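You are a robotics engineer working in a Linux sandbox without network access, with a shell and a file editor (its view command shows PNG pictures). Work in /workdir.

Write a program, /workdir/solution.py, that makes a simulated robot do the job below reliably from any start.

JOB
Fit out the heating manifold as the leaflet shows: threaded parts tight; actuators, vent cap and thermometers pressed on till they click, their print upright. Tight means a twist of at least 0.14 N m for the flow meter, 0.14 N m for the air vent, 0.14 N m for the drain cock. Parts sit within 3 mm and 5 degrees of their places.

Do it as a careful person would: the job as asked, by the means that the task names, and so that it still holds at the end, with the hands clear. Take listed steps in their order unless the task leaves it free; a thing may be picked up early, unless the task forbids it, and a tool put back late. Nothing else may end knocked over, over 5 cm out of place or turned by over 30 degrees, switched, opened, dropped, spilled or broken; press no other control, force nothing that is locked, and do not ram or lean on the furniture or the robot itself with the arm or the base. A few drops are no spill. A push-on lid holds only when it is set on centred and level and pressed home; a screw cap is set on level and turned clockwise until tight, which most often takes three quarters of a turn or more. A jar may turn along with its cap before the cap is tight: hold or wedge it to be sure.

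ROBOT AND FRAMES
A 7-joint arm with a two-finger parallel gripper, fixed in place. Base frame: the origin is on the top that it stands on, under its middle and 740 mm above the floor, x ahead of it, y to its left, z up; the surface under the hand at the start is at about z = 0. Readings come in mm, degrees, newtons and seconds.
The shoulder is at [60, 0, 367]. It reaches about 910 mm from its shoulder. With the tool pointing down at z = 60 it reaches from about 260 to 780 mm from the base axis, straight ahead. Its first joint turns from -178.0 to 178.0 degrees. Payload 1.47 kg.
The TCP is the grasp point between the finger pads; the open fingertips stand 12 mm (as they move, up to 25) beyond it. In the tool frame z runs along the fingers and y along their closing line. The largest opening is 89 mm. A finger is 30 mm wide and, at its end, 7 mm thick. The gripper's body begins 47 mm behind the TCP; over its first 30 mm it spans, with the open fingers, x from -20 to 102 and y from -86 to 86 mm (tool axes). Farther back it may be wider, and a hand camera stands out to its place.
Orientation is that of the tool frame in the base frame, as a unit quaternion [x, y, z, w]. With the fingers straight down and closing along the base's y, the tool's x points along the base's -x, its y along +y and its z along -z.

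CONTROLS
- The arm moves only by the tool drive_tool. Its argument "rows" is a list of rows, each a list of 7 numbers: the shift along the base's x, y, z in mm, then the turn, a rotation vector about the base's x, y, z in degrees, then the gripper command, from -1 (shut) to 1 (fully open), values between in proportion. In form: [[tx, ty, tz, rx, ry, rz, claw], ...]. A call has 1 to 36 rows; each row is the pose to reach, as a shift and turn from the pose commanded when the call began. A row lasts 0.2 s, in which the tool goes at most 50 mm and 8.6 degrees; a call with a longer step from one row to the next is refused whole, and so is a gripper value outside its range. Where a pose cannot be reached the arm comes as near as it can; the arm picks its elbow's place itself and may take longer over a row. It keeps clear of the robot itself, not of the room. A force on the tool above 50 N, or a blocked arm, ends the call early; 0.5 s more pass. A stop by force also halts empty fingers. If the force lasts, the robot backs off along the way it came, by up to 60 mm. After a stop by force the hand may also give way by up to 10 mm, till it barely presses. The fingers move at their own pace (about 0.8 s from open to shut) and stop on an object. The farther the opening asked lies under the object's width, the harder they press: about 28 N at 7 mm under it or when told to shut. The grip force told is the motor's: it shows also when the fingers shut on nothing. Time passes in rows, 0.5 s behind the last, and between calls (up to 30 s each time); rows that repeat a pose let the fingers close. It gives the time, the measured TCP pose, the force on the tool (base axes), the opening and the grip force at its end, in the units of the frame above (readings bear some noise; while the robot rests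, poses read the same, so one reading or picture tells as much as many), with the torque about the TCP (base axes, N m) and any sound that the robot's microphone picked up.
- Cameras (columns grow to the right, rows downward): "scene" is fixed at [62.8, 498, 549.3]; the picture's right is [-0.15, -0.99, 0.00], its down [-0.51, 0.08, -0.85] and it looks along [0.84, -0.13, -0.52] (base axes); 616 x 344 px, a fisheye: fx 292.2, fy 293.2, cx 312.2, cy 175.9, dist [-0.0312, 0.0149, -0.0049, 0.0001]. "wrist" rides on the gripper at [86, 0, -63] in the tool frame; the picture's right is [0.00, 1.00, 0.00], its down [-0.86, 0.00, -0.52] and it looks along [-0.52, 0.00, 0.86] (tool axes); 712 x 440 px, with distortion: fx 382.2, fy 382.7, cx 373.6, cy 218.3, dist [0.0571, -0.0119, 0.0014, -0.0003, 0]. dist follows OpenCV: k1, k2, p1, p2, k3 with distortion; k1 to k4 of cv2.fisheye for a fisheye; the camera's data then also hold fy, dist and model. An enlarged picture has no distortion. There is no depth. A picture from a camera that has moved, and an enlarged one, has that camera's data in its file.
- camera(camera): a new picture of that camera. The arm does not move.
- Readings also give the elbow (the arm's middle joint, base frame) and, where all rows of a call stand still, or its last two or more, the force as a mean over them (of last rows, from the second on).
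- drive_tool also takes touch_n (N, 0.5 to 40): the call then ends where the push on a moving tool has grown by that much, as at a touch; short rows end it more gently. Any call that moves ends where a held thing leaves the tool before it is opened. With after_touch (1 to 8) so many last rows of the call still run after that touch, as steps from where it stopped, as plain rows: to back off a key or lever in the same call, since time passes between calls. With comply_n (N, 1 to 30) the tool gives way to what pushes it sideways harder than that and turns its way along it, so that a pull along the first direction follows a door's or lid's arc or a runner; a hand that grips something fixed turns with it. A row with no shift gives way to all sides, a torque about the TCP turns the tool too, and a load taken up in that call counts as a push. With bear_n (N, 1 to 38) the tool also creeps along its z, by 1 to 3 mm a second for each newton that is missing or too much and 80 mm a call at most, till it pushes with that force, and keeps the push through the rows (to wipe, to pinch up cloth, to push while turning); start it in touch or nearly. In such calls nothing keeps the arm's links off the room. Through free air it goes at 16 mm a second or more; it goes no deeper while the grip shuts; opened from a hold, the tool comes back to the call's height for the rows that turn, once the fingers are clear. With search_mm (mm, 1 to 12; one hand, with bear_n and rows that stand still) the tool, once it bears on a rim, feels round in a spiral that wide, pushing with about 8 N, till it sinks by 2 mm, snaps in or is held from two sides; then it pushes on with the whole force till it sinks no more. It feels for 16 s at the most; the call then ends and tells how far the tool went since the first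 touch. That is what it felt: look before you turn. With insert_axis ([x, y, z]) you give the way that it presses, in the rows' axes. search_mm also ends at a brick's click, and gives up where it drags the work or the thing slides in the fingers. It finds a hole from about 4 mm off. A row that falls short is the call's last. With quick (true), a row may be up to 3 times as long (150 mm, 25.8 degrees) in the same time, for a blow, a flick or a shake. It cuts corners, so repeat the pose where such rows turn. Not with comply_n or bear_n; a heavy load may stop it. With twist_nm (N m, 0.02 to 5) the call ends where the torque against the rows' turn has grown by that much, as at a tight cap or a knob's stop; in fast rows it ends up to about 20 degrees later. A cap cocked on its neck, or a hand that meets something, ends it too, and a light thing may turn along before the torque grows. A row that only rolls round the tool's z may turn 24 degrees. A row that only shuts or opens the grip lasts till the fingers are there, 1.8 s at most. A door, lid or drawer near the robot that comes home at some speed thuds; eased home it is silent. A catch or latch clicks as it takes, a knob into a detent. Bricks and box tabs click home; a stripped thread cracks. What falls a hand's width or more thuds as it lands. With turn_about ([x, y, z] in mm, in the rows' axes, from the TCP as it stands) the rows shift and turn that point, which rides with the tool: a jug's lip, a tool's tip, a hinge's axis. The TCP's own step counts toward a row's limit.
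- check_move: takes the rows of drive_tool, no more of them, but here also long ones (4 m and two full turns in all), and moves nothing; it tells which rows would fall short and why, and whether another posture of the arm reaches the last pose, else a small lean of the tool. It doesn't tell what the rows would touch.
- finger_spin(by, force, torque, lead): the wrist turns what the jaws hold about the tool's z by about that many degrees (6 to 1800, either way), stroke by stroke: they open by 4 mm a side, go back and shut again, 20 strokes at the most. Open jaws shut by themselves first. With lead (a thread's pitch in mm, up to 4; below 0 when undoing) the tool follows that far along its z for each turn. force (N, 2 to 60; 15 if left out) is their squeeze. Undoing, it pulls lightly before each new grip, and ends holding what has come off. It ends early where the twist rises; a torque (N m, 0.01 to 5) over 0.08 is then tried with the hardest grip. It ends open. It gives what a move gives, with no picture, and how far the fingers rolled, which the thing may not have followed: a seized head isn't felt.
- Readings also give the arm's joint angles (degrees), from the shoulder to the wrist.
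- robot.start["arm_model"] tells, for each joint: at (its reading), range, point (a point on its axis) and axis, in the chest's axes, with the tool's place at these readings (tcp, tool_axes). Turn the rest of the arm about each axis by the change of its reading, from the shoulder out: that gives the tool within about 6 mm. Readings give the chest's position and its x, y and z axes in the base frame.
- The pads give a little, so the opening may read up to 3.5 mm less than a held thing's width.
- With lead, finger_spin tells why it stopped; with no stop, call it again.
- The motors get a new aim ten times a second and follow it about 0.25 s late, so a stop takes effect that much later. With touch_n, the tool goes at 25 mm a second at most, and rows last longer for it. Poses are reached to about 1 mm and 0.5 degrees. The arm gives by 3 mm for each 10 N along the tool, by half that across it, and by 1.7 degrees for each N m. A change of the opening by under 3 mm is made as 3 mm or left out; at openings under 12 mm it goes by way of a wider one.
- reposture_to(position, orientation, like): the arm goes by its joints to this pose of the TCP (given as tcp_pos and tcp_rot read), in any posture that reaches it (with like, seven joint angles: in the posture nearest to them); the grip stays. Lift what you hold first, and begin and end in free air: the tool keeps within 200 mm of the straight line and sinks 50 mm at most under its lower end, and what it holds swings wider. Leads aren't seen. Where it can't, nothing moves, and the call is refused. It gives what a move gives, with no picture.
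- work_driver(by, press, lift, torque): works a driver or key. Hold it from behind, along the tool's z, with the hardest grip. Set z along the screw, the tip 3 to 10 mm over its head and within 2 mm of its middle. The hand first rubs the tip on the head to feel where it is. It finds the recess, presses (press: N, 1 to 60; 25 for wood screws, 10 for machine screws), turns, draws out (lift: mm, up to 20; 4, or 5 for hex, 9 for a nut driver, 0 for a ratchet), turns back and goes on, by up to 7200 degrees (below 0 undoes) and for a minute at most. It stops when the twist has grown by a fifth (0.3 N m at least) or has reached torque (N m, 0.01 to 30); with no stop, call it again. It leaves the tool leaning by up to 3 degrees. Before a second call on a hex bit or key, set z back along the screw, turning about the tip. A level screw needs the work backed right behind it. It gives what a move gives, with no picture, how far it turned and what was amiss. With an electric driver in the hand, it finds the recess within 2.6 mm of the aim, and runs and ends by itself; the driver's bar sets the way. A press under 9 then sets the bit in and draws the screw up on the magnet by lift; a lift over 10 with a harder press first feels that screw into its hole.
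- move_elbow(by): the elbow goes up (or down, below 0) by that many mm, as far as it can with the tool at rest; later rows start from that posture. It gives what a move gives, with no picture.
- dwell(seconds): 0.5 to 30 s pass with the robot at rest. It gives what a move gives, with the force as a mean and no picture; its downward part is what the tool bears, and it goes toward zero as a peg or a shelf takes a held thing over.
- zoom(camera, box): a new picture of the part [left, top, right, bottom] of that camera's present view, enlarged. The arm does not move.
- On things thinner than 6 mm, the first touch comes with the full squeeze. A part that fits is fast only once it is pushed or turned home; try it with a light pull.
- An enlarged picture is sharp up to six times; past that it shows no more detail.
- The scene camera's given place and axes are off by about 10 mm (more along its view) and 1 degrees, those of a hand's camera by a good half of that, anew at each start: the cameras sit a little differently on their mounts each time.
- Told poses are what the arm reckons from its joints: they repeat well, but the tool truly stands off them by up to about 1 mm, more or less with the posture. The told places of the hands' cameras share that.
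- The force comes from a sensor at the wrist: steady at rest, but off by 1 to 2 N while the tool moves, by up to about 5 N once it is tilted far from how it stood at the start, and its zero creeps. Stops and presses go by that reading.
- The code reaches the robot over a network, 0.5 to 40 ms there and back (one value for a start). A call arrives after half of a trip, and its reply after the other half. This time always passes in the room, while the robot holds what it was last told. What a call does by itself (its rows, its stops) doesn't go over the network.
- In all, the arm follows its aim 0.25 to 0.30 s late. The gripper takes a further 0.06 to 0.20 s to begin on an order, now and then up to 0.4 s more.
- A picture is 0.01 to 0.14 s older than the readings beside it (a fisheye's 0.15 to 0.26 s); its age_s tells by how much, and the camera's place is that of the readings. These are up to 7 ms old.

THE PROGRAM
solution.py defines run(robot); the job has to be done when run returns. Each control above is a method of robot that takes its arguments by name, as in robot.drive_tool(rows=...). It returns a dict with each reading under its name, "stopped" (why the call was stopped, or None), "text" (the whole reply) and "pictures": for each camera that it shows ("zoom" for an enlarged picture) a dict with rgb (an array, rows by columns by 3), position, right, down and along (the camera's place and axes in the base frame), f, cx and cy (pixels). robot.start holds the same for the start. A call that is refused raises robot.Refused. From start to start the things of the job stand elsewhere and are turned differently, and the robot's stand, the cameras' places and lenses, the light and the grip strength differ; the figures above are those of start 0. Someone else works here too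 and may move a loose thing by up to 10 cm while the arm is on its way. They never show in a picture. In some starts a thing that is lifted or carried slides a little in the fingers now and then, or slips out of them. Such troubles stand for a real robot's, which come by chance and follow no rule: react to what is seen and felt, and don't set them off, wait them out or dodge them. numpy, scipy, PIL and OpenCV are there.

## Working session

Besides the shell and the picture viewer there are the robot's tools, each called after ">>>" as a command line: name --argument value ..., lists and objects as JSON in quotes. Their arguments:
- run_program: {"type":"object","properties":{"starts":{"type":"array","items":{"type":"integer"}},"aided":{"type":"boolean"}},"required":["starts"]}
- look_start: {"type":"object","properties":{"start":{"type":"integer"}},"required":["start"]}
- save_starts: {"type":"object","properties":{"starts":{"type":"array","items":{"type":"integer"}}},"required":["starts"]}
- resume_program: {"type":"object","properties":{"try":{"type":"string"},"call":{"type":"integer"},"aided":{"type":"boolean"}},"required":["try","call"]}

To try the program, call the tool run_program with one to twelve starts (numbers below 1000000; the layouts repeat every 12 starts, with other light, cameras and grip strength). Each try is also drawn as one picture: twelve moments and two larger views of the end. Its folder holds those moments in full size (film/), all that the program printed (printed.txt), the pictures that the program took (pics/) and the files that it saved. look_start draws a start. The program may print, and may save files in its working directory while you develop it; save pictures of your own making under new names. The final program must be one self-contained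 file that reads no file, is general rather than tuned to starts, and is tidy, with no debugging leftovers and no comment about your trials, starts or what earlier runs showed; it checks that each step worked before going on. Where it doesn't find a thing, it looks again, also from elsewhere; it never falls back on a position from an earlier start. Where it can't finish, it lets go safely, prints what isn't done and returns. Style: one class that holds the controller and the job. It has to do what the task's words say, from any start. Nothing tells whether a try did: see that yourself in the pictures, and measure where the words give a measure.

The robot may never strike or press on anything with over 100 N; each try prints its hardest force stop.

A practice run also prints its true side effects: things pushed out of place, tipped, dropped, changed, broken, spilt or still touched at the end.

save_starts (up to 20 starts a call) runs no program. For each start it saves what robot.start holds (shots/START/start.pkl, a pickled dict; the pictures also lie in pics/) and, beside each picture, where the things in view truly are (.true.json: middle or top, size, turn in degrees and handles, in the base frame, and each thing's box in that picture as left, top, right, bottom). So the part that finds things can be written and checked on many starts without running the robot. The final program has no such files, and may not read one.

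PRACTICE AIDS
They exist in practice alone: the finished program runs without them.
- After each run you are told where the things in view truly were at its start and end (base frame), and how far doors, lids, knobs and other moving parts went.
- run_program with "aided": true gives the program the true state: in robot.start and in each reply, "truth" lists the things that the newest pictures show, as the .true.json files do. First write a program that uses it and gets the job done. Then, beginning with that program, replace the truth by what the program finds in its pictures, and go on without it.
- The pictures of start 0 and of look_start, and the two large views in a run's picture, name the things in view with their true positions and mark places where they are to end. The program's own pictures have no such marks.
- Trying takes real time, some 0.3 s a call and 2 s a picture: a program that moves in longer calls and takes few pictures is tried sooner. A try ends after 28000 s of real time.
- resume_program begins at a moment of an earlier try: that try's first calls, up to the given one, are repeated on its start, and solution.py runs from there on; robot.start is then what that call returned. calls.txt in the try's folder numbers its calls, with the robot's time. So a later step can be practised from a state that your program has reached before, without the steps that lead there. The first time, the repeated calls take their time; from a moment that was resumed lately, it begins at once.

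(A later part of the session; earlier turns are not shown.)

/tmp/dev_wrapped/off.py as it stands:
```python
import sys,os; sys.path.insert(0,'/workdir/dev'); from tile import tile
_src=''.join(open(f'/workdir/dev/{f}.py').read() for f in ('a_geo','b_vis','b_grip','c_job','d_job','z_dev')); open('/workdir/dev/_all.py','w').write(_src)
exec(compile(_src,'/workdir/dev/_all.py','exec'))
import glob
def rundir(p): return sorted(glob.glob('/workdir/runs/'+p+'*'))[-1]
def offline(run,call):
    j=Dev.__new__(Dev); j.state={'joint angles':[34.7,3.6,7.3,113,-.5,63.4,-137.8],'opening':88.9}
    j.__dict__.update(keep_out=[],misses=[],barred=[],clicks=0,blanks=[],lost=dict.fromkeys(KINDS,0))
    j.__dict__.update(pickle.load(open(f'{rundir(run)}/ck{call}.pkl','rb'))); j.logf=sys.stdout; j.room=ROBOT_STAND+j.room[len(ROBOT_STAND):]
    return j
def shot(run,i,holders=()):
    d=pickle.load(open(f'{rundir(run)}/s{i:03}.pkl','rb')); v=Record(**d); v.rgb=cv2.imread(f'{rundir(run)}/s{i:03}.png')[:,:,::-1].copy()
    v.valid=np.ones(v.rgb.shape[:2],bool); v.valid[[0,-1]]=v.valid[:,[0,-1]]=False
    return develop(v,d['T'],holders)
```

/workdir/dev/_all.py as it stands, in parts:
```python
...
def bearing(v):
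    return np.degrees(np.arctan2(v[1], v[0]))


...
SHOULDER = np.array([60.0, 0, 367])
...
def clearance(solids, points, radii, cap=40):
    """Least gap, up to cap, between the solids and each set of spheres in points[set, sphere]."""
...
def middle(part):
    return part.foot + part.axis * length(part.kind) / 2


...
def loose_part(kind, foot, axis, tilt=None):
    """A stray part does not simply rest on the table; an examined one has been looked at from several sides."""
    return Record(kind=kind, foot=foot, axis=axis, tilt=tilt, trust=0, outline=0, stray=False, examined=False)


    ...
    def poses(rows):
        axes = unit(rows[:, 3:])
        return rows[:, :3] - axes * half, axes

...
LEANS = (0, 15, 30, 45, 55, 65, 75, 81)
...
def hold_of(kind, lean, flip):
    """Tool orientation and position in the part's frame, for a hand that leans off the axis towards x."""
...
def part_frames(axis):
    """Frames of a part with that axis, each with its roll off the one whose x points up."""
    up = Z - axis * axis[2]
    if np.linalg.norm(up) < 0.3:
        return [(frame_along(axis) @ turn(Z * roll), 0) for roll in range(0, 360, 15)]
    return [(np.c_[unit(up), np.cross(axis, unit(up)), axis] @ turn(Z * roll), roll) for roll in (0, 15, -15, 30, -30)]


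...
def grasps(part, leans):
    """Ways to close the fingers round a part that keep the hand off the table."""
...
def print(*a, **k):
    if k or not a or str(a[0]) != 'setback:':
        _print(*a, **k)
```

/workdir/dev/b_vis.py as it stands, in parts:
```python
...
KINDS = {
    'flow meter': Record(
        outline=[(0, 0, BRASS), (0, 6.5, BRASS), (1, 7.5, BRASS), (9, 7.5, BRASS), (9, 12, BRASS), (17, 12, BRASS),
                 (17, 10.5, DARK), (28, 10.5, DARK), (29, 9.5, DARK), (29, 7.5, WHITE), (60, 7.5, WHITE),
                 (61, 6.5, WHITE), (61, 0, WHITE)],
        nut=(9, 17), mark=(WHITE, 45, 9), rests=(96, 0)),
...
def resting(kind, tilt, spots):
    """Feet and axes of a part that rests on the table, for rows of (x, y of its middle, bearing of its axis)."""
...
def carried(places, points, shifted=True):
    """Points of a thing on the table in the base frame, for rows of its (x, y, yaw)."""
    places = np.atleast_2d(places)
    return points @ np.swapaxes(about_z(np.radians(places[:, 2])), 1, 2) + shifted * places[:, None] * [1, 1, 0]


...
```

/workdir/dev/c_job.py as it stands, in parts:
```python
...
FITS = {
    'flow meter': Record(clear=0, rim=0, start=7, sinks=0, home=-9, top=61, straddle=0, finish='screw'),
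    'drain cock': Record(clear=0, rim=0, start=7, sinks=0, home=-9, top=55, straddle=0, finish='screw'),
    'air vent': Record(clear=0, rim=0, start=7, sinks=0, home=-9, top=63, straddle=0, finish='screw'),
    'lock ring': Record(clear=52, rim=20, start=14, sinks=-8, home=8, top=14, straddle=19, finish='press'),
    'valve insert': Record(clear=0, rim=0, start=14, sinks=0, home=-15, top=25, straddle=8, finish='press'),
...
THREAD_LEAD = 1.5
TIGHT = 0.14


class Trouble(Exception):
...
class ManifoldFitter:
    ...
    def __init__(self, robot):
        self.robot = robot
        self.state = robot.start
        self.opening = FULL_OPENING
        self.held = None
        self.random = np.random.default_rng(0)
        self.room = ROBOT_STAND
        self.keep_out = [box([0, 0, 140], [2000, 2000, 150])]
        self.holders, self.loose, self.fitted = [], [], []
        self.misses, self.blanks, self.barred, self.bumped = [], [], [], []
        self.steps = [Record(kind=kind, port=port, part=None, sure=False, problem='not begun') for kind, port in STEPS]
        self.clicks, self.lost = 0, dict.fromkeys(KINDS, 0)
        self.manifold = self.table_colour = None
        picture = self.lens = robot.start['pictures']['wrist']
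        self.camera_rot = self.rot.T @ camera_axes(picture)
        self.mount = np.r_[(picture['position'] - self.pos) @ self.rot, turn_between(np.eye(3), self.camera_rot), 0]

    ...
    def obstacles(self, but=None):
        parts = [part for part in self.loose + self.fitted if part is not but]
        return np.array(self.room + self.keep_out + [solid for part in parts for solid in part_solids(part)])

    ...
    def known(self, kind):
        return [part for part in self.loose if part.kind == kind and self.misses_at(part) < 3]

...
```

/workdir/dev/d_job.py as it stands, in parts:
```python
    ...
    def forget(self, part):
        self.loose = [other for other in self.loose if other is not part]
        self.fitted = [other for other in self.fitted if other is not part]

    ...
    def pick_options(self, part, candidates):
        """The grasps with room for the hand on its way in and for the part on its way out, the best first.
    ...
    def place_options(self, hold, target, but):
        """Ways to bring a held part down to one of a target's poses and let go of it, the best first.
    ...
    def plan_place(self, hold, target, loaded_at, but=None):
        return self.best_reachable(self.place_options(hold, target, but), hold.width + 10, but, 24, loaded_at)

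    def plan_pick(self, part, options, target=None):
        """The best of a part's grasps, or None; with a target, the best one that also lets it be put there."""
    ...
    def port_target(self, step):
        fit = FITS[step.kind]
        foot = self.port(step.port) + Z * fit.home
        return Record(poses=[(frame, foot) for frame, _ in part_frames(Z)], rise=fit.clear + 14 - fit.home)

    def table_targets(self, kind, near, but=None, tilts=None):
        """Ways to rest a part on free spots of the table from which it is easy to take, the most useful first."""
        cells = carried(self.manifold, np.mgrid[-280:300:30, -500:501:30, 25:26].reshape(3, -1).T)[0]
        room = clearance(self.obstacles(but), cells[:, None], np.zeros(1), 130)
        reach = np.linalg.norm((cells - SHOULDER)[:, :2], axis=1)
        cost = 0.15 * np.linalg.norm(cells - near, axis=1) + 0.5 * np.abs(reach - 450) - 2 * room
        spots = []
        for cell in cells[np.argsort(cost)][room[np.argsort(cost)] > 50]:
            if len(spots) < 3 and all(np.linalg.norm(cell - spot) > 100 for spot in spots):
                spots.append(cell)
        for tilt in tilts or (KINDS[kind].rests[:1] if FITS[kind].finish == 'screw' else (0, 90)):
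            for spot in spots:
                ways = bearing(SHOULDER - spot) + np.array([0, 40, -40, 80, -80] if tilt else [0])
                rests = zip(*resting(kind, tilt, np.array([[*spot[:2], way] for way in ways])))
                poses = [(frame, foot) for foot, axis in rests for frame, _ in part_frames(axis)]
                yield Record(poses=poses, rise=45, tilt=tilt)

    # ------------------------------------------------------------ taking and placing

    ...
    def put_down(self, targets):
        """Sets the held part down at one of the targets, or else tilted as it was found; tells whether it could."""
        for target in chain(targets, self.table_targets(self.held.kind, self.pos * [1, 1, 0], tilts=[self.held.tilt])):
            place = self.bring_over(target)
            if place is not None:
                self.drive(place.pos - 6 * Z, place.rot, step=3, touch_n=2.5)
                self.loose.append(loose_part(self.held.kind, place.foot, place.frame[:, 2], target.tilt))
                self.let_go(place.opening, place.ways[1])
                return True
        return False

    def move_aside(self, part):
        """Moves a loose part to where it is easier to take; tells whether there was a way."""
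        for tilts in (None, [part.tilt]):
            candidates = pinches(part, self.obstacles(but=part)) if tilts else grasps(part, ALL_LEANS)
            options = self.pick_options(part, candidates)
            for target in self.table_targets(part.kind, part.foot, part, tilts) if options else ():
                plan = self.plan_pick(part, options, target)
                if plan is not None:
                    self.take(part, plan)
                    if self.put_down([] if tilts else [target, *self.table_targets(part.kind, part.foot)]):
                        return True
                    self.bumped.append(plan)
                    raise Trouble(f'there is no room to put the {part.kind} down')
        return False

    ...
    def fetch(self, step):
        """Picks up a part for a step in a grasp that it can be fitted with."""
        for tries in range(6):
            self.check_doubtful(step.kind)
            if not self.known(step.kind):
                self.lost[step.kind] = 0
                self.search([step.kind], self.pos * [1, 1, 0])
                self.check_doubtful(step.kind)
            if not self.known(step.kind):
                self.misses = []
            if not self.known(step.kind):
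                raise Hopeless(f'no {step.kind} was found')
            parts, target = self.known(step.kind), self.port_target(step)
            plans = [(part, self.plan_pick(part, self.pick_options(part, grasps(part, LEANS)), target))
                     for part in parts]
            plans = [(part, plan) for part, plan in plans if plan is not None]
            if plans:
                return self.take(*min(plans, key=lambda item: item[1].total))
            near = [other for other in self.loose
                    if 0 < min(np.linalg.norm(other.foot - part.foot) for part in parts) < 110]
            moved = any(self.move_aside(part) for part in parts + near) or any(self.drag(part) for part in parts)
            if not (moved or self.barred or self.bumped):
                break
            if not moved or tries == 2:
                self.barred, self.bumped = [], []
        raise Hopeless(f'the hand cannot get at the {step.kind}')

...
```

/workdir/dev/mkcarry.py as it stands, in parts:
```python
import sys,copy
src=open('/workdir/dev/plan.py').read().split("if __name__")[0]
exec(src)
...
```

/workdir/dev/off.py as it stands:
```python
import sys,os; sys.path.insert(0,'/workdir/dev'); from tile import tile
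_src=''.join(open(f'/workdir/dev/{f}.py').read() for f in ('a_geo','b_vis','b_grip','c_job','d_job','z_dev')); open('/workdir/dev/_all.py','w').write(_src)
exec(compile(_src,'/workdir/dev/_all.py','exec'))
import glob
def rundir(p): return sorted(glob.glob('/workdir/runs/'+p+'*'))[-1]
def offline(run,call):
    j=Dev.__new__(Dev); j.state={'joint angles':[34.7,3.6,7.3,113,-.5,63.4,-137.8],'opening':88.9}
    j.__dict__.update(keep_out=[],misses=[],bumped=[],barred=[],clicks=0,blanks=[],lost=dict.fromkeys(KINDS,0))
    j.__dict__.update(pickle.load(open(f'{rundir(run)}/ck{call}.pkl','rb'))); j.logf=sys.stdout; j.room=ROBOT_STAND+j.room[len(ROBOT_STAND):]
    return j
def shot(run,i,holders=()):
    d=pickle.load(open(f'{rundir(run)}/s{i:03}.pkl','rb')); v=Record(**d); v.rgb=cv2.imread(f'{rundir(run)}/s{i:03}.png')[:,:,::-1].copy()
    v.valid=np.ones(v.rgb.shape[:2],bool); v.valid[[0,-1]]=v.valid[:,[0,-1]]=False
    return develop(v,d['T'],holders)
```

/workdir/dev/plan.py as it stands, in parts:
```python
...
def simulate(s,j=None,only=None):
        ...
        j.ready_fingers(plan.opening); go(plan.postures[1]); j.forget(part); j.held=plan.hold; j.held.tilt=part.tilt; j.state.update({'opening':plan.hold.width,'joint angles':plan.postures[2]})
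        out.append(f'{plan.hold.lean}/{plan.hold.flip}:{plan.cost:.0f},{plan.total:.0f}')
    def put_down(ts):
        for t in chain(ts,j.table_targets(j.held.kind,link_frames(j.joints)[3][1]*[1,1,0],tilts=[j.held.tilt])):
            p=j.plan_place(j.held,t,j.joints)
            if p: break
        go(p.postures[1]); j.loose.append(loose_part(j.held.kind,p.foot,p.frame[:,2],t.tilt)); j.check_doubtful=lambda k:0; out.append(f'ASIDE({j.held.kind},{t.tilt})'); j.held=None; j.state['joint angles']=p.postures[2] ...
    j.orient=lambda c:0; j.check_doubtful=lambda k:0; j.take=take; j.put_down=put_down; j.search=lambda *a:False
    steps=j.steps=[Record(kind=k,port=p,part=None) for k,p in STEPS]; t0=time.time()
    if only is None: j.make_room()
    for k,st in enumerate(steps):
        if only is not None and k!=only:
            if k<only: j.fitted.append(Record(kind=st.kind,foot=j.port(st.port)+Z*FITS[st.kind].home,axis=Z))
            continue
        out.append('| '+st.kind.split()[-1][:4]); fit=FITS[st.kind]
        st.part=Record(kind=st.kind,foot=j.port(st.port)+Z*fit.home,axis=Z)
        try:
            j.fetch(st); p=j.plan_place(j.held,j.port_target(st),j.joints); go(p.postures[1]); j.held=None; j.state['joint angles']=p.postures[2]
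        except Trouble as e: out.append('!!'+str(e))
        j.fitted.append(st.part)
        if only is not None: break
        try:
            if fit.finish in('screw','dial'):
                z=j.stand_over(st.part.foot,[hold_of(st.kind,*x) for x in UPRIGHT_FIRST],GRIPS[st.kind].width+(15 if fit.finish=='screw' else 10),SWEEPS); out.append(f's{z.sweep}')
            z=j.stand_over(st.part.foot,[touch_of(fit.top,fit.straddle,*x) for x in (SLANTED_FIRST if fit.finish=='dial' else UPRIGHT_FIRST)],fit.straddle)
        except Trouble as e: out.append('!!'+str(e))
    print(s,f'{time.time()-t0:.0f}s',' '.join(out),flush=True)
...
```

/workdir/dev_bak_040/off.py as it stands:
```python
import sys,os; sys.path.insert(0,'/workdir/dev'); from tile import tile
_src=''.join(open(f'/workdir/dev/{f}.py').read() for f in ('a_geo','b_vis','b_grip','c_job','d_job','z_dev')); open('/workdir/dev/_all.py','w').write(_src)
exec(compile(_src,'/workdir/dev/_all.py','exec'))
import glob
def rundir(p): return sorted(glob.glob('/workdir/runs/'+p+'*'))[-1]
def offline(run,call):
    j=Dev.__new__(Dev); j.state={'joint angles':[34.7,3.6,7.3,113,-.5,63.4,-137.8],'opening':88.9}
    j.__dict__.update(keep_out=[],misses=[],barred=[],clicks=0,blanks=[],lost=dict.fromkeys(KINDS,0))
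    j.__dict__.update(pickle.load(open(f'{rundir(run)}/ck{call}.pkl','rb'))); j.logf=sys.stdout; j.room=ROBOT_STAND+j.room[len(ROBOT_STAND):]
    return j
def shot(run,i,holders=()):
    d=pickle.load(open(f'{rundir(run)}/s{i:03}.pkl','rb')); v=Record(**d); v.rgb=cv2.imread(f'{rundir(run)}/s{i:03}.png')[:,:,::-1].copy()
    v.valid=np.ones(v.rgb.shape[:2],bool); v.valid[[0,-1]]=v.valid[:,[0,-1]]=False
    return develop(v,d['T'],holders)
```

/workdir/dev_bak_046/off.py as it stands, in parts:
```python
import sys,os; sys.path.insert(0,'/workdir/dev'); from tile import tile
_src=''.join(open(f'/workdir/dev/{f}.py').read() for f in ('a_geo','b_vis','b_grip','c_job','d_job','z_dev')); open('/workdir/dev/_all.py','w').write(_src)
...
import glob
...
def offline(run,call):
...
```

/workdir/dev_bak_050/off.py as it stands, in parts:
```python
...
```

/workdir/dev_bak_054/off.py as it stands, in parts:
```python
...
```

```bash
cd /workdir; sed -n '/CHECK [0-9]* flow meter 3/,/CHECK [0-9]* lock ring 1/p' runs/060_start117/log.txt | sed 's/; the commanded.*//; s/ T \[[^]]*\]//; s/, 0.0, 0.0, 0.0,/,/' | cut -c1-190 | grep -v "repos \[" | head -70
```

```text
CHECK 288 flow meter 3
TAKE flow meter [172.5 670.9  10.5] [ 9.2  3.9 -1. ] lean 90 1 cost 33
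289 t=546 drive {'n': 1, 'last': [0.0, 0.0, 0.0, -0.4]} p [313.8 200.4 184.5] F [0.1, 0.0, -0.3] w 26.7 g 0.1 |  
   TRUE {'centre': [173.0, 671.0, 11.0], 'size': [24.0, 28.0, 61.0], 'yaw': 23.0, 'tilt': 96, 'foot_top_z': [-5.0, 26.0]}
291 shot 40
   SEEN (array([172.9, 671. ,  10.5]), np.float64(0.63))
293 t=551 drive {'touch_n': 10, 'n': 6, 'last': [-11.0, 21.2, -15.6, -13.7, -5.8, 1.6, -0.4]} p [192.9 678.8  83.8] F [0.0, 0.2, -0.5] w 26.7 g 0.1 |  
294 t=554 drive {'touch_n': 5, 'n': 12, 'last': [-5.4, -1.6, -55.7, 0.1, 0.0, -0.2, -0.4]} p [186.8 677.3  28.1] F [0.1, 0.1, -0.1] w 26.7 g 0.0 |  
295 t=555 drive {'n': 1, 'last': [0.0, 0.0, 0.0, -1.0]} p [187.6 676.8  28. ] F [-0.1, 0.1, -0.2] w 14.9 g 28.1 |  
296 t=556 drive {'n': 1, 'last': [0.0, 0.0, 2.0, -1.0]} p [187.5 676.7  29.9] F [0.1, 0.1, -0.7] w 14.9 g 27.4 |  
297 t=556 drive {'n': 2, 'last': [0.0, 0.0, 24.5, -1.0]} p [187.2 676.6  54.3] F [-0.4, 0.0, -0.8] w 14.9 g 28.1 |  
303 t=562 drive {'n': 1, 'last': [0.3, 0.3, -0.1, 0.0, -0.1, -0.1, -1.0]} p [123.1 425.2  76.1] F [1.2, 1.0, -2.4] w 14.9 g 28.2 |  
304 t=566 drive {'touch_n': 2.5, 'n': 17, 'last': [-0.3, -0.3, -50.8, -0.0, -0.2, -0.1, -1.0]} p [123.  424.4  29.4] F [1.2, 0.9, -1.3] w 14.9 g 28.1 | stopped in row 17: the force on the to
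305 t=566 drive {'n': 1, 'last': [0.0, 0.0, 0.0, -0.4]} p [122.9 424.3  29.7] F [0.7, 0.2, -0.2] w 24.4 g 0.0 |  
306 t=568 drive {'n': 4, 'last': [11.3, 22.7, 43.1, -0.4]} p [134.6 447.2  73.4] F [1.2, 1.0, -1.8] w 24.4 g 0.1 |  
TAKE flow meter [105.7 419.9  10.5] [ 9.5 -2.8 -1. ] lean 90 1 cost 33
307 t=570 drive {'n': 1, 'last': [0.0, 0.0, 0.0, -0.4]} p [134.4 447.2  72.9] F [1.1, 0.9, -2.0] w 27.7 g 0.1 |  
   TRUE {'centre': [103.0, 415.0, 11.0], 'size': [24.0, 28.0, 61.0], 'yaw': -16.0, 'tilt': 96, 'foot_top_z': [-5.0, 26.0]}
309 shot 41
   SEEN (array([103. , 414.6,  10.5]), np.float64(0.63))
311 t=573 drive {'touch_n': 10, 'n': 4, 'last': [-4.8, -7.7, -13.8, 0.1, -0.1, 0.1, -0.4]} p [130.2 429.   85.7] F [0.4, 0.7, -0.5] w 27.7 g 0.0 |  
312 t=576 drive {'touch_n': 5, 'n': 12, 'last': [-9.7, -12.9, -53.3, -0.3, 0.2, -0.0, -0.4]} p [119.9 415.9  32.5] F [0.5, 0.5, -0.8] w 27.7 g 0.1 |  
313 t=577 drive {'n': 1, 'last': [0.0, 0.0, 0.0, -1.0]} p [120.1 416.   32.8] F [0.5, 0.6, -0.7] w 14.5 g 27.7 |  
314 t=577 drive {'n': 1, 'last': [0.0, 0.0, 2.0, -1.0]} p [120.3 415.8  34.4] F [0.6, 0.6, -1.4] w 14.5 g 28.2 |  
315 t=578 drive {'n': 2, 'last': [0.0, 0.0, 24.5, -1.0]} p [120.9 415.4  59.1] F [0.6, 0.7, -1.3] w 14.5 g 27.7 |  
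318 t=580 drive {'n': 1, 'last': [-0.4, -0.4, -0.8, 0.0, -0.0, -0.1, -1.0]} p [122.5 420.7  76.5] F [0.7, 0.7, -1.4] w 14.5 g 28.0 |  
319 t=584 drive {'touch_n': 2.5, 'n': 17, 'last': [0.2, 0.8, -50.1, 0.1, -0.1, -0.1, -1.0]} p [122.8 422.5  32.7] F [0.6, 0.5, -0.6] w 14.5 g 28.2 | stopped in row 17: the force on the tool 
320 t=585 drive {'n': 1, 'last': [0.0, 0.0, 0.0, -0.4]} p [122.8 422.5  32.6] F [0.6, 0.6, -1.1] w 24.4 g 0.1 |  
321 t=586 drive {'n': 4, 'last': [8.5, 11.0, 48.0, -0.4]} p [131.1 433.1  80.8] F [0.6, 0.6, -0.8] w 24.4 g 0.1 |  
TAKE flow meter [105.7 419.9  10.5] [ 9.5 -2.8 -1. ] lean 90 1 cost 33
322 t=588 drive {'n': 1, 'last': [0.0, 0.0, 0.0, -0.4]} p [131.  433.2  80.5] F [0.6, 1.0, -0.7] w 27.7 g 0.2 |  
   TRUE {'centre': [105.0, 421.0, 11.0], 'size': [24.0, 28.0, 61.0], 'yaw': -17.0, 'tilt': 96, 'foot_top_z': [-5.0, 26.0]}
324 shot 42
   SEEN (array([104.9, 421.1,  10.5]), np.float64(0.62))
326 t=590 drive {'touch_n': 10, 'n': 3, 'last': [-3.3, -2.1, -14.0, 0.0, -0.0, -0.5, -0.4]} p [131.8 434.4  85.9] F [0.5, 0.6, -0.3] w 27.7 g 0.1 |  
327 t=593 drive {'touch_n': 5, 'n': 12, 'last': [-9.4, -12.0, -53.5, 0.0, -0.0, -0.5, -0.4]} p [121.9 422.5  32.3] F [0.5, 0.9, -0.7] w 27.7 g 0.0 |  
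328 t=594 drive {'n': 1, 'last': [0.0, 0.0, 0.0, -1.0]} p [122.8 422.2  32.6] F [0.6, 0.8, -0.8] w 14.5 g 27.6 |  
329 t=595 drive {'n': 1, 'last': [0.0, 0.0, 2.0, -1.0]} p [122.4 422.4  34.2] F [0.6, 0.7, -1.5] w 14.5 g 28.0 |  
330 t=596 drive {'n': 2, 'last': [0.0, 0.0, 24.5, -1.0]} p [122.9 421.5  58.4] F [0.7, 0.7, -1.4] w 14.5 g 28.0 |  
333 t=598 drive {'n': 1, 'last': [-0.5, -0.0, -0.3, 0.0, -0.0, 0.1, -1.0]} p [123.2 421.6  77.4] F [0.4, 0.7, -1.6] w 14.5 g 28.3 |  
334 t=602 drive {'touch_n': 2.5, 'n': 18, 'last': [-0.5, -0.1, -51.1, 0.0, -0.0, 0.1, -1.0]} p [122.  421.8  32.5] F [0.7, 0.7, -0.6] w 14.5 g 27.7 | stopped in row 18: the force on the tool
335 t=603 drive {'n': 1, 'last': [0.0, 0.0, 0.0, -0.4]} p [122.  421.8  32.4] F [0.6, 0.7, -0.8] w 24.4 g 0.1 |  
336 t=604 drive {'n': 4, 'last': [8.5, 11.0, 48.0, -0.4]} p [130.7 432.4  80.7] F [0.6, 0.7, -0.8] w 24.4 g 0.0 |  
TAKE flow meter [105.7 419.9  10.5] [ 9.5 -2.8 -1. ] lean 90 1 cost 33
337 t=606 drive {'n': 1, 'last': [0.0, 0.0, 0.0, -0.4]} p [130.3 432.3  80.3] F [0.6, 0.8, -0.9] w 27.7 g 0.0 |  
   TRUE {'centre': [104.0, 420.0, 11.0], 'size': [24.0, 28.0, 61.0], 'yaw': -16.0, 'tilt': 96, 'foot_top_z': [-5.0, 26.0]}
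339 shot 43
   SEEN (array([103.8, 420.7,  10.5]), np.float64(0.63))
341 t=609 drive {'touch_n': 10, 'n': 3, 'last': [-4.1, -1.5, -13.2, 0.0, -0.0, 0.5, -0.4]} p [131.2 434.6  86. ] F [0.7, 0.6, -0.8] w 27.7 g 0.0 |  
342 t=612 drive {'touch_n': 5, 'n': 12, 'last': [-9.9, -12.3, -53.6, 0.1, 0.0, -0.1, -0.4]} p [121.5 422.8  32.8] F [0.5, 0.9, -1.0] w 27.7 g 0.0 |  
343 t=613 drive {'n': 1, 'last': [0.0, 0.0, 0.0, -1.0]} p [121.5 422.9  32.8] F [0.6, 0.8, -0.8] w 14.5 g 28.1 |  
344 t=614 drive {'n': 1, 'last': [0.0, 0.0, 2.0, -1.0]} p [121.4 422.7  34.6] F [0.4, 0.9, -1.4] w 14.5 g 28.0 |  
345 t=614 drive {'n': 2, 'last': [0.0, 0.0, 24.5, -1.0]} p [121.5 423.   59.8] F [0.6, 0.9, -1.4] w 14.5 g 28.1 |  
348 t=616 drive {'n': 1, 'last': [-0.1, 0.1, -0.1, 0.2, 0.1, 0.1, -1.0]} p [123.3 421.7  77.8] F [0.4, 0.9, -1.5] w 14.5 g 27.7 |  
349 t=620 drive {'touch_n': 2.5, 'n': 17, 'last': [-0.0, -0.2, -50.9, 0.2, 0.1, 0.1, -1.0]} p [123.4 421.5  32.9] F [0.8, 0.7, -0.7] w 14.5 g 27.9 | stopped in row 17: the force on the tool 
350 t=621 drive {'n': 1, 'last': [0.0, 0.0, 0.0, -0.4]} p [123.4 421.5  32.9] F [0.5, 0.8, -0.9] w 24.4 g 0.1 |  
351 t=622 drive {'n': 4, 'last': [8.5, 11.0, 48.0, -0.4]} p [132.  432.2  81.1] F [0.4, 0.8, -1.1] w 24.4 g 0.0 |  
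TAKE flow meter [105.7 419.9  10.5] [ 9.5 -2.8 -1. ] lean 90 1 cost 33
352 t=624 drive {'n': 1, 'last': [0.0, 0.0, 0.0, -0.4]} p [131.8 432.3  80.8] F [0.5, 0.7, -1.2] w 27.7 g 0.0 |  
   TRUE {'centre': [106.0, 420.0, 11.0], 'size': [24.0, 28.0, 61.0], 'yaw': -17.0, 'tilt': 96, 'foot_top_z': [-5.0, 26.0]}
354 shot 44
   SEEN (array([105.6, 420.6,  10.5]), np.float64(0.64))
356 t=627 drive {'touch_n': 10, 'n': 3, 'last': [-2.5, -2.1, -13.9, -0.2, 0.2, -0.0, -0.4]} p [132.4 434.8  85.8] F [0.7, 0.7, -1.0] w 27.7 g 0.1 |  
357 t=630 drive {'touch_n': 5, 'n': 12, 'last': [-9.3, -12.7, -53.4, 0.3, 0.1, -0.0, -0.4]} p [122.8 422.2  32.3] F [0.6, 0.8, -1.2] w 27.7 g 0.2 |  
358 t=631 drive {'n': 1, 'last': [0.0, 0.0, 0.0, -1.0]} p [123.9 421.8  32.4] F [0.6, 1.0, -1.2] w 14.9 g 28.1 |  
359 t=632 drive {'n': 1, 'last': [0.0, 0.0, 2.0, -1.0]} p [123.9 421.9  34.4] F [0.4, 0.9, -1.5] w 14.9 g 27.6 |  
360 t=633 drive {'n': 2, 'last': [0.0, 0.0, 24.5, -1.0]} p [123.7 422.   59. ] F [0.7, 0.9, -1.6] w 14.9 g 28.4 |  
363 t=634 drive {'n': 1, 'last': [0.9, 0.2, 0.3, 0.1, 0.1, 0.1, -1.0]} p [124.2 421.6  77.6] F [0.4, 0.8, -1.4] w 14.9 g 27.9 |  
364 t=639 drive {'touch_n': 2.5, 'n': 18, 'last': [-1.3, -0.2, -51.3, 0.2, 0.1, 0.1, -1.0]} p [122.9 422.5  32.3] F [0.5, 1.0, -0.7] w 14.5 g 28.0 | stopped in row 18: the force on the tool 
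365 t=640 drive {'n': 1, 'last': [0.0, 0.0, 0.0, -0.4]} p [122.4 421.6  32.3] F [0.6, 0.8, -1.0] w 24.4 g 0.2 |  
```

```bash
cd /workdir; cat > dev/t.py <<'E'
exec(open('/workdir/dev/off.py').read())
j=offline('060_start117',288)
part=[p for p in j.loose if p.kind=='flow meter'][0]
print([(p.kind,middle(p).round()[:2].tolist()) for p in j.loose if p.foot[1]>250])
step=[s for s in j.steps if s.port==3][0]; target=j.port_target(step)
j.forget(part)
for t in list(j.table_targets('flow meter',part.foot)):
  for frame,foot in t.poses[::5]:
    p=loose_part('flow meter',foot,frame[:,2],t.tilt); j.loose.append(p); t0=time.time()
    opts=j.pick_options(p,grasps(p,LEANS)); fam={}
    for g in opts: fam.setdefault((g.hold.lean,g.hold.flip),[]).append(g)
    plan=j.plan_pick(p,opts,target)
    print(middle(p).round(),round(bearing(p.axis)),len(opts),sorted(fam),plan and (plan.hold.lean,plan.hold.flip,round(plan.total)),round(time.time()-t0,1))
    j.forget(p)
print([(l,f,bool(j.place_options(hold_of('flow meter',l,f),target,part)),bool(j.plan_place(hold_of('flow meter',l,f),target,j.joints,part))) for l in LEANS[3:] for f in (0,1)])
E
OMP_NUM_THREADS=1 python3 dev/t.py | cut -c1-330
```

```text
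[('drain cock', [38.0, 544.0]), ('lock ring', [282.0, 683.0]), ('lock ring', [386.0, 659.0]), ('flow meter', [172.0, 671.0]), ('vent cap', [282.0, 727.0]), ('lock ring', [9.0, 465.0]), ('air vent', [421.0, 467.0])]
[106. 420.  11.] -96 6 [(55, 0), (65, 0), (75, 0), (75, 1), (81, 0), (81, 1)] (55, 0, 231) 0.4
[106. 420.  11.] -56 5 [(55, 0), (65, 0), (75, 0), (81, 0), (81, 1)] (55, 0, 220) 0.4
[106. 420.  11.] -136 9 [(45, 0), (55, 0), (55, 1), (65, 0), (65, 1), (75, 0), (75, 1), (81, 0), (81, 1)] (55, 1, 243) 0.6
[106. 420.  11.] -16 2 [(75, 0), (81, 0)] None 0.1
[106. 420.  11.] -176 9 [(45, 0), (55, 0), (55, 1), (65, 0), (65, 1), (75, 0), (75, 1), (81, 0), (81, 1)] (65, 1, 243) 0.7
[105. 690.  11.] -94 9 [(45, 0), (55, 0), (55, 1), (65, 0), (65, 1), (75, 0), (75, 1), (81, 0), (81, 1)] (45, 0, 192) 0.7
[105. 690.  11.] -54 9 [(45, 0), (55, 0), (55, 1), (65, 0), (65, 1), (75, 0), (75, 1), (81, 0), (81, 1)] (55, 1, 254) 0.7
[105. 690.  11.] -134 8 [(45, 0), (55, 0), (65, 0), (65, 1), (75, 0), (75, 1), (81, 0), (81, 1)] (45, 0, 270) 0.6
[105. 690.  11.] -14 9 [(45, 0), (55, 0), (55, 1), (65, 0), (65, 1), (75, 0), (75, 1), (81, 0), (81, 1)] (75, 1, 277) 0.7
[105. 690.  11.] -174 9 [(45, 0), (55, 0), (55, 1), (65, 0), (65, 1), (75, 0), (75, 1), (81, 0), (81, 1)] (55, 0, 300) 0.7
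[-14. 330.  11.] -77 1 [(81, 0)] None 0.0
[-14. 330.  11.] -37 4 [(65, 0), (75, 0), (81, 0), (81, 1)] (65, 0, 297) 0.3
[-14. 330.  11.] -117 0 [] None 0.0
[-14. 330.  11.] 3 9 [(45, 0), (55, 0), (55, 1), (65, 0), (65, 1), (75, 0), (75, 1), (81, 0), (81, 1)] (65, 1, 203) 0.7
[-14. 330.  11.] -157 8 [(55, 0), (55, 1), (65, 0), (65, 1), (75, 0), (75, 1), (81, 0), (81, 1)] None 0.2
[(45, 0, True, True), (45, 1, True, True), (55, 0, True, True), (55, 1, True, True), (65, 0, True, True), (65, 1, True, True), (75, 0, True, False), (75, 1, True, True), (81, 0, True, False), (81, 1, True, False)]
```

```bash
cd /workdir; grep -n "def loose_part" -A4 dev/b_vis.py; python3 - <<'E'
s=open('dev/d_job.py').read()
def rep(a,b):
    global s
    assert s.count(a)==1,(s.count(a),a)
    s=s.replace(a,b)
a=s.index('    def table_targets('); b=s.index('    # ------------------------------------------------------------ taking and placing')
s=s[:a]+'''    def plan_fit(self, part):
        """The best grasp of a loose part with which it can be fitted in the next step of its kind, or None."""
        step = next((step for step in self.steps if step.kind == part.kind and step.problem == NOT_BEGUN), None)
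        return step and self.plan_pick(part, self.pick_options(part, grasps(part, LEANS)), self.port_target(step))

    def table_targets(self, kind, near, tilts=None):
        """Ways to rest a part on free spots of the table; first those from which it can be fitted straight away."""
        def target(parts):
            poses = [(frame, part.foot) for part in parts for frame, _ in part_frames(part.axis)]
            return Record(poses=poses, rise=45, tilt=parts[0].tilt)

        cells = carried(self.manifold, np.mgrid[-280:300:30, -500:501:30, 25:26].reshape(3, -1).T)[0]
        room = clearance(self.obstacles(), cells[:, None], np.zeros(1), 130)
        reach = np.linalg.norm((cells - SHOULDER)[:, :2], axis=1)
        cost = 0.15 * np.linalg.norm(cells - near, axis=1) + 0.5 * np.abs(reach - 450) - 2 * room
        spots, groups = [], []
        for cell in cells[np.argsort(cost)][room[np.argsort(cost)] > 50]:
            if len(spots) < 4 and all(np.linalg.norm(cell - spot) > 100 for spot in spots):
                spots.append(cell)
        for tilt, spot in product(tilts or (KINDS[kind].rests[:1] if FITS[kind].finish == 'screw' else (0, 90)), spots):
            ways = bearing(SHOULDER - spot) + np.array([0, 40, -40, 80, -80] if tilt else [0])
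            rests = zip(*resting(kind, tilt, np.array([[*spot[:2], way] for way in ways])))
            groups.append([loose_part(kind, foot, axis, tilt) for foot, axis in rests])
        if not tilts:
            yield from map(target, filter(None, (list(filter(self.plan_fit, parts)) for parts in groups)))
        yield from map(target, groups)

'''+s[b:]
rep("self.table_targets(self.held.kind, self.pos * [1, 1, 0], tilts=[self.held.tilt])","self.table_targets(self.held.kind, self.pos * [1, 1, 0], [self.held.tilt])")
rep("self.table_targets(part.kind, part.foot, part, tilts)","self.table_targets(part.kind, part.foot, tilts)")
rep("[target, *self.table_targets(part.kind, part.foot)]","chain([target], self.table_targets(part.kind, part.foot))")
rep('''            parts, target = self.known(step.kind), self.port_target(step)
            plans = [(part, self.plan_pick(part, self.pick_options(part, grasps(part, LEANS)), target))
                     for part in parts]
            plans = [(part, plan) for part, plan in plans if plan is not None]
''','''            parts = self.known(step.kind)
            plans = [(part, plan) for part, plan in zip(parts, map(self.plan_fit, parts)) if plan is not None]
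''')
rep("if self.put_down([] if tilts else chain","if self.put_down([target] if tilts else chain")
open('dev/d_job.py','w').write(s)
s=open('dev/c_job.py').read()
rep("problem='not begun')","problem=NOT_BEGUN)")
rep("TIGHT = 0.14\n","TIGHT = 0.14\nNOT_BEGUN = 'not begun'\n")
open('dev/c_job.py','w').write(s)
s=open('dev/plan.py').read()
rep("Record(kind=k,port=p,part=None)","Record(kind=k,port=p,part=None,problem=NOT_BEGUN)")
rep("        j.fitted.append(st.part)\n","        j.fitted.append(st.part); st.problem=None\n")
rep("if k<only: j.fitted.append(","if k<only: st.problem=None; j.fitted.append(")
open('dev/plan.py','w').write(s)
E
grep -n "tilts=\|table_targets" dev/*.py | grep -v _all | cut -c1-150
export OMP_NUM_THREADS=1; time (seq 0 11 | xargs -P 2 -I{} sh -c 'python3 dev/plan.py {} > /tmp/plan{}.txt 2>&1'); for i in $(seq 0 11); do echo "$i: $(grep -o '^[0-9]* [0-9]*s\|ASIDE([a-z ]*\|DRAG([a-z ]*\|NOROUTE\|r9\|!![a-zA-Z ]*\|Traceback' /tmp/plan$i.txt | tr '\n' ' ')"; done
```

```text
480:def loose_part(kind, foot, axis, tilt=None):
481-    """A stray part does not simply rest on the table; an examined one has been looked at from several sides."""
482-    return Record(kind=kind, foot=foot, axis=axis, tilt=tilt, trust=0, outline=0, stray=False, examined=False)
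483-
484-
dev/d_job.py:127:    def table_targets(self, kind, near, tilts=None):
dev/d_job.py:266:        for target in chain(targets, self.table_targets(self.held.kind, self.pos * [1, 1, 0], [self.held.tilt])):
dev/d_job.py:280:            for target in self.table_targets(part.kind, part.foot, tilts) if options else ():
dev/d_job.py:284:                    if self.put_down([target] if tilts else chain([target], self.table_targets(part.kind, part.foot))):
dev/d_job.py:648:            if not self.put_down([] if self.held.lean is None else self.table_targets(self.held.kind, near)):
dev/e11.py:8:            t = next(j.table_targets('valve insert', j.pos * [1, 1, 0])); t.rise = h
dev/e14.py:29:        spot = next(j.table_targets(part.kind, part.foot)).poses[0][1]
dev/e15.py:10:            spot = next(j.table_targets(step.kind, j.port(0) * [1, 1, 0])).poses[0][1]
dev/plan.py:55:        for t in chain(ts,j.table_targets(j.held.kind,link_frames(j.joints)[3][1]*[1,1,0],tilts=[j.held.tilt])):
dev/t.py:7:for t in list(j.table_targets('flow meter',part.foot)):
dev/t7.py:16:        out=['aside']+[(t.tilt,(lambda p:p and p.hold.lean)(j.plan_pick(part,options,t))) for t in list(j.table_targets(kind,part.foot,pa
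0: 0 76s ASIDE(red thermometer ASIDE(flow meter !!no valve insert was found  ASIDE(actuator 
1: 1 83s ASIDE(actuator ASIDE(valve insert ASIDE(air vent 
2: 2 57s ASIDE(flow meter ASIDE(actuator 
3: 3 53s ASIDE(flow meter ASIDE(flow meter 
4: 4 46s 
5: 5 63s ASIDE(valve insert ASIDE(air vent ASIDE(flow meter 
6: 6 53s ASIDE(flow meter 
7: 7 47s ASIDE(air vent 
8: 8 70s ASIDE(flow meter ASIDE(actuator 
9: 9 56s ASIDE(valve insert ASIDE(flow meter 
10: 10 57s DRAG(valve insert ASIDE(flow meter 
11: 11 56s ASIDE(valve insert ASIDE(flow meter 
real	6m1.883s
user	11m48.125s
sys	0m7.290s
```

```bash
cd /workdir; python3 dev/wrap.py; ./m e5
```

```text
(no output)
```

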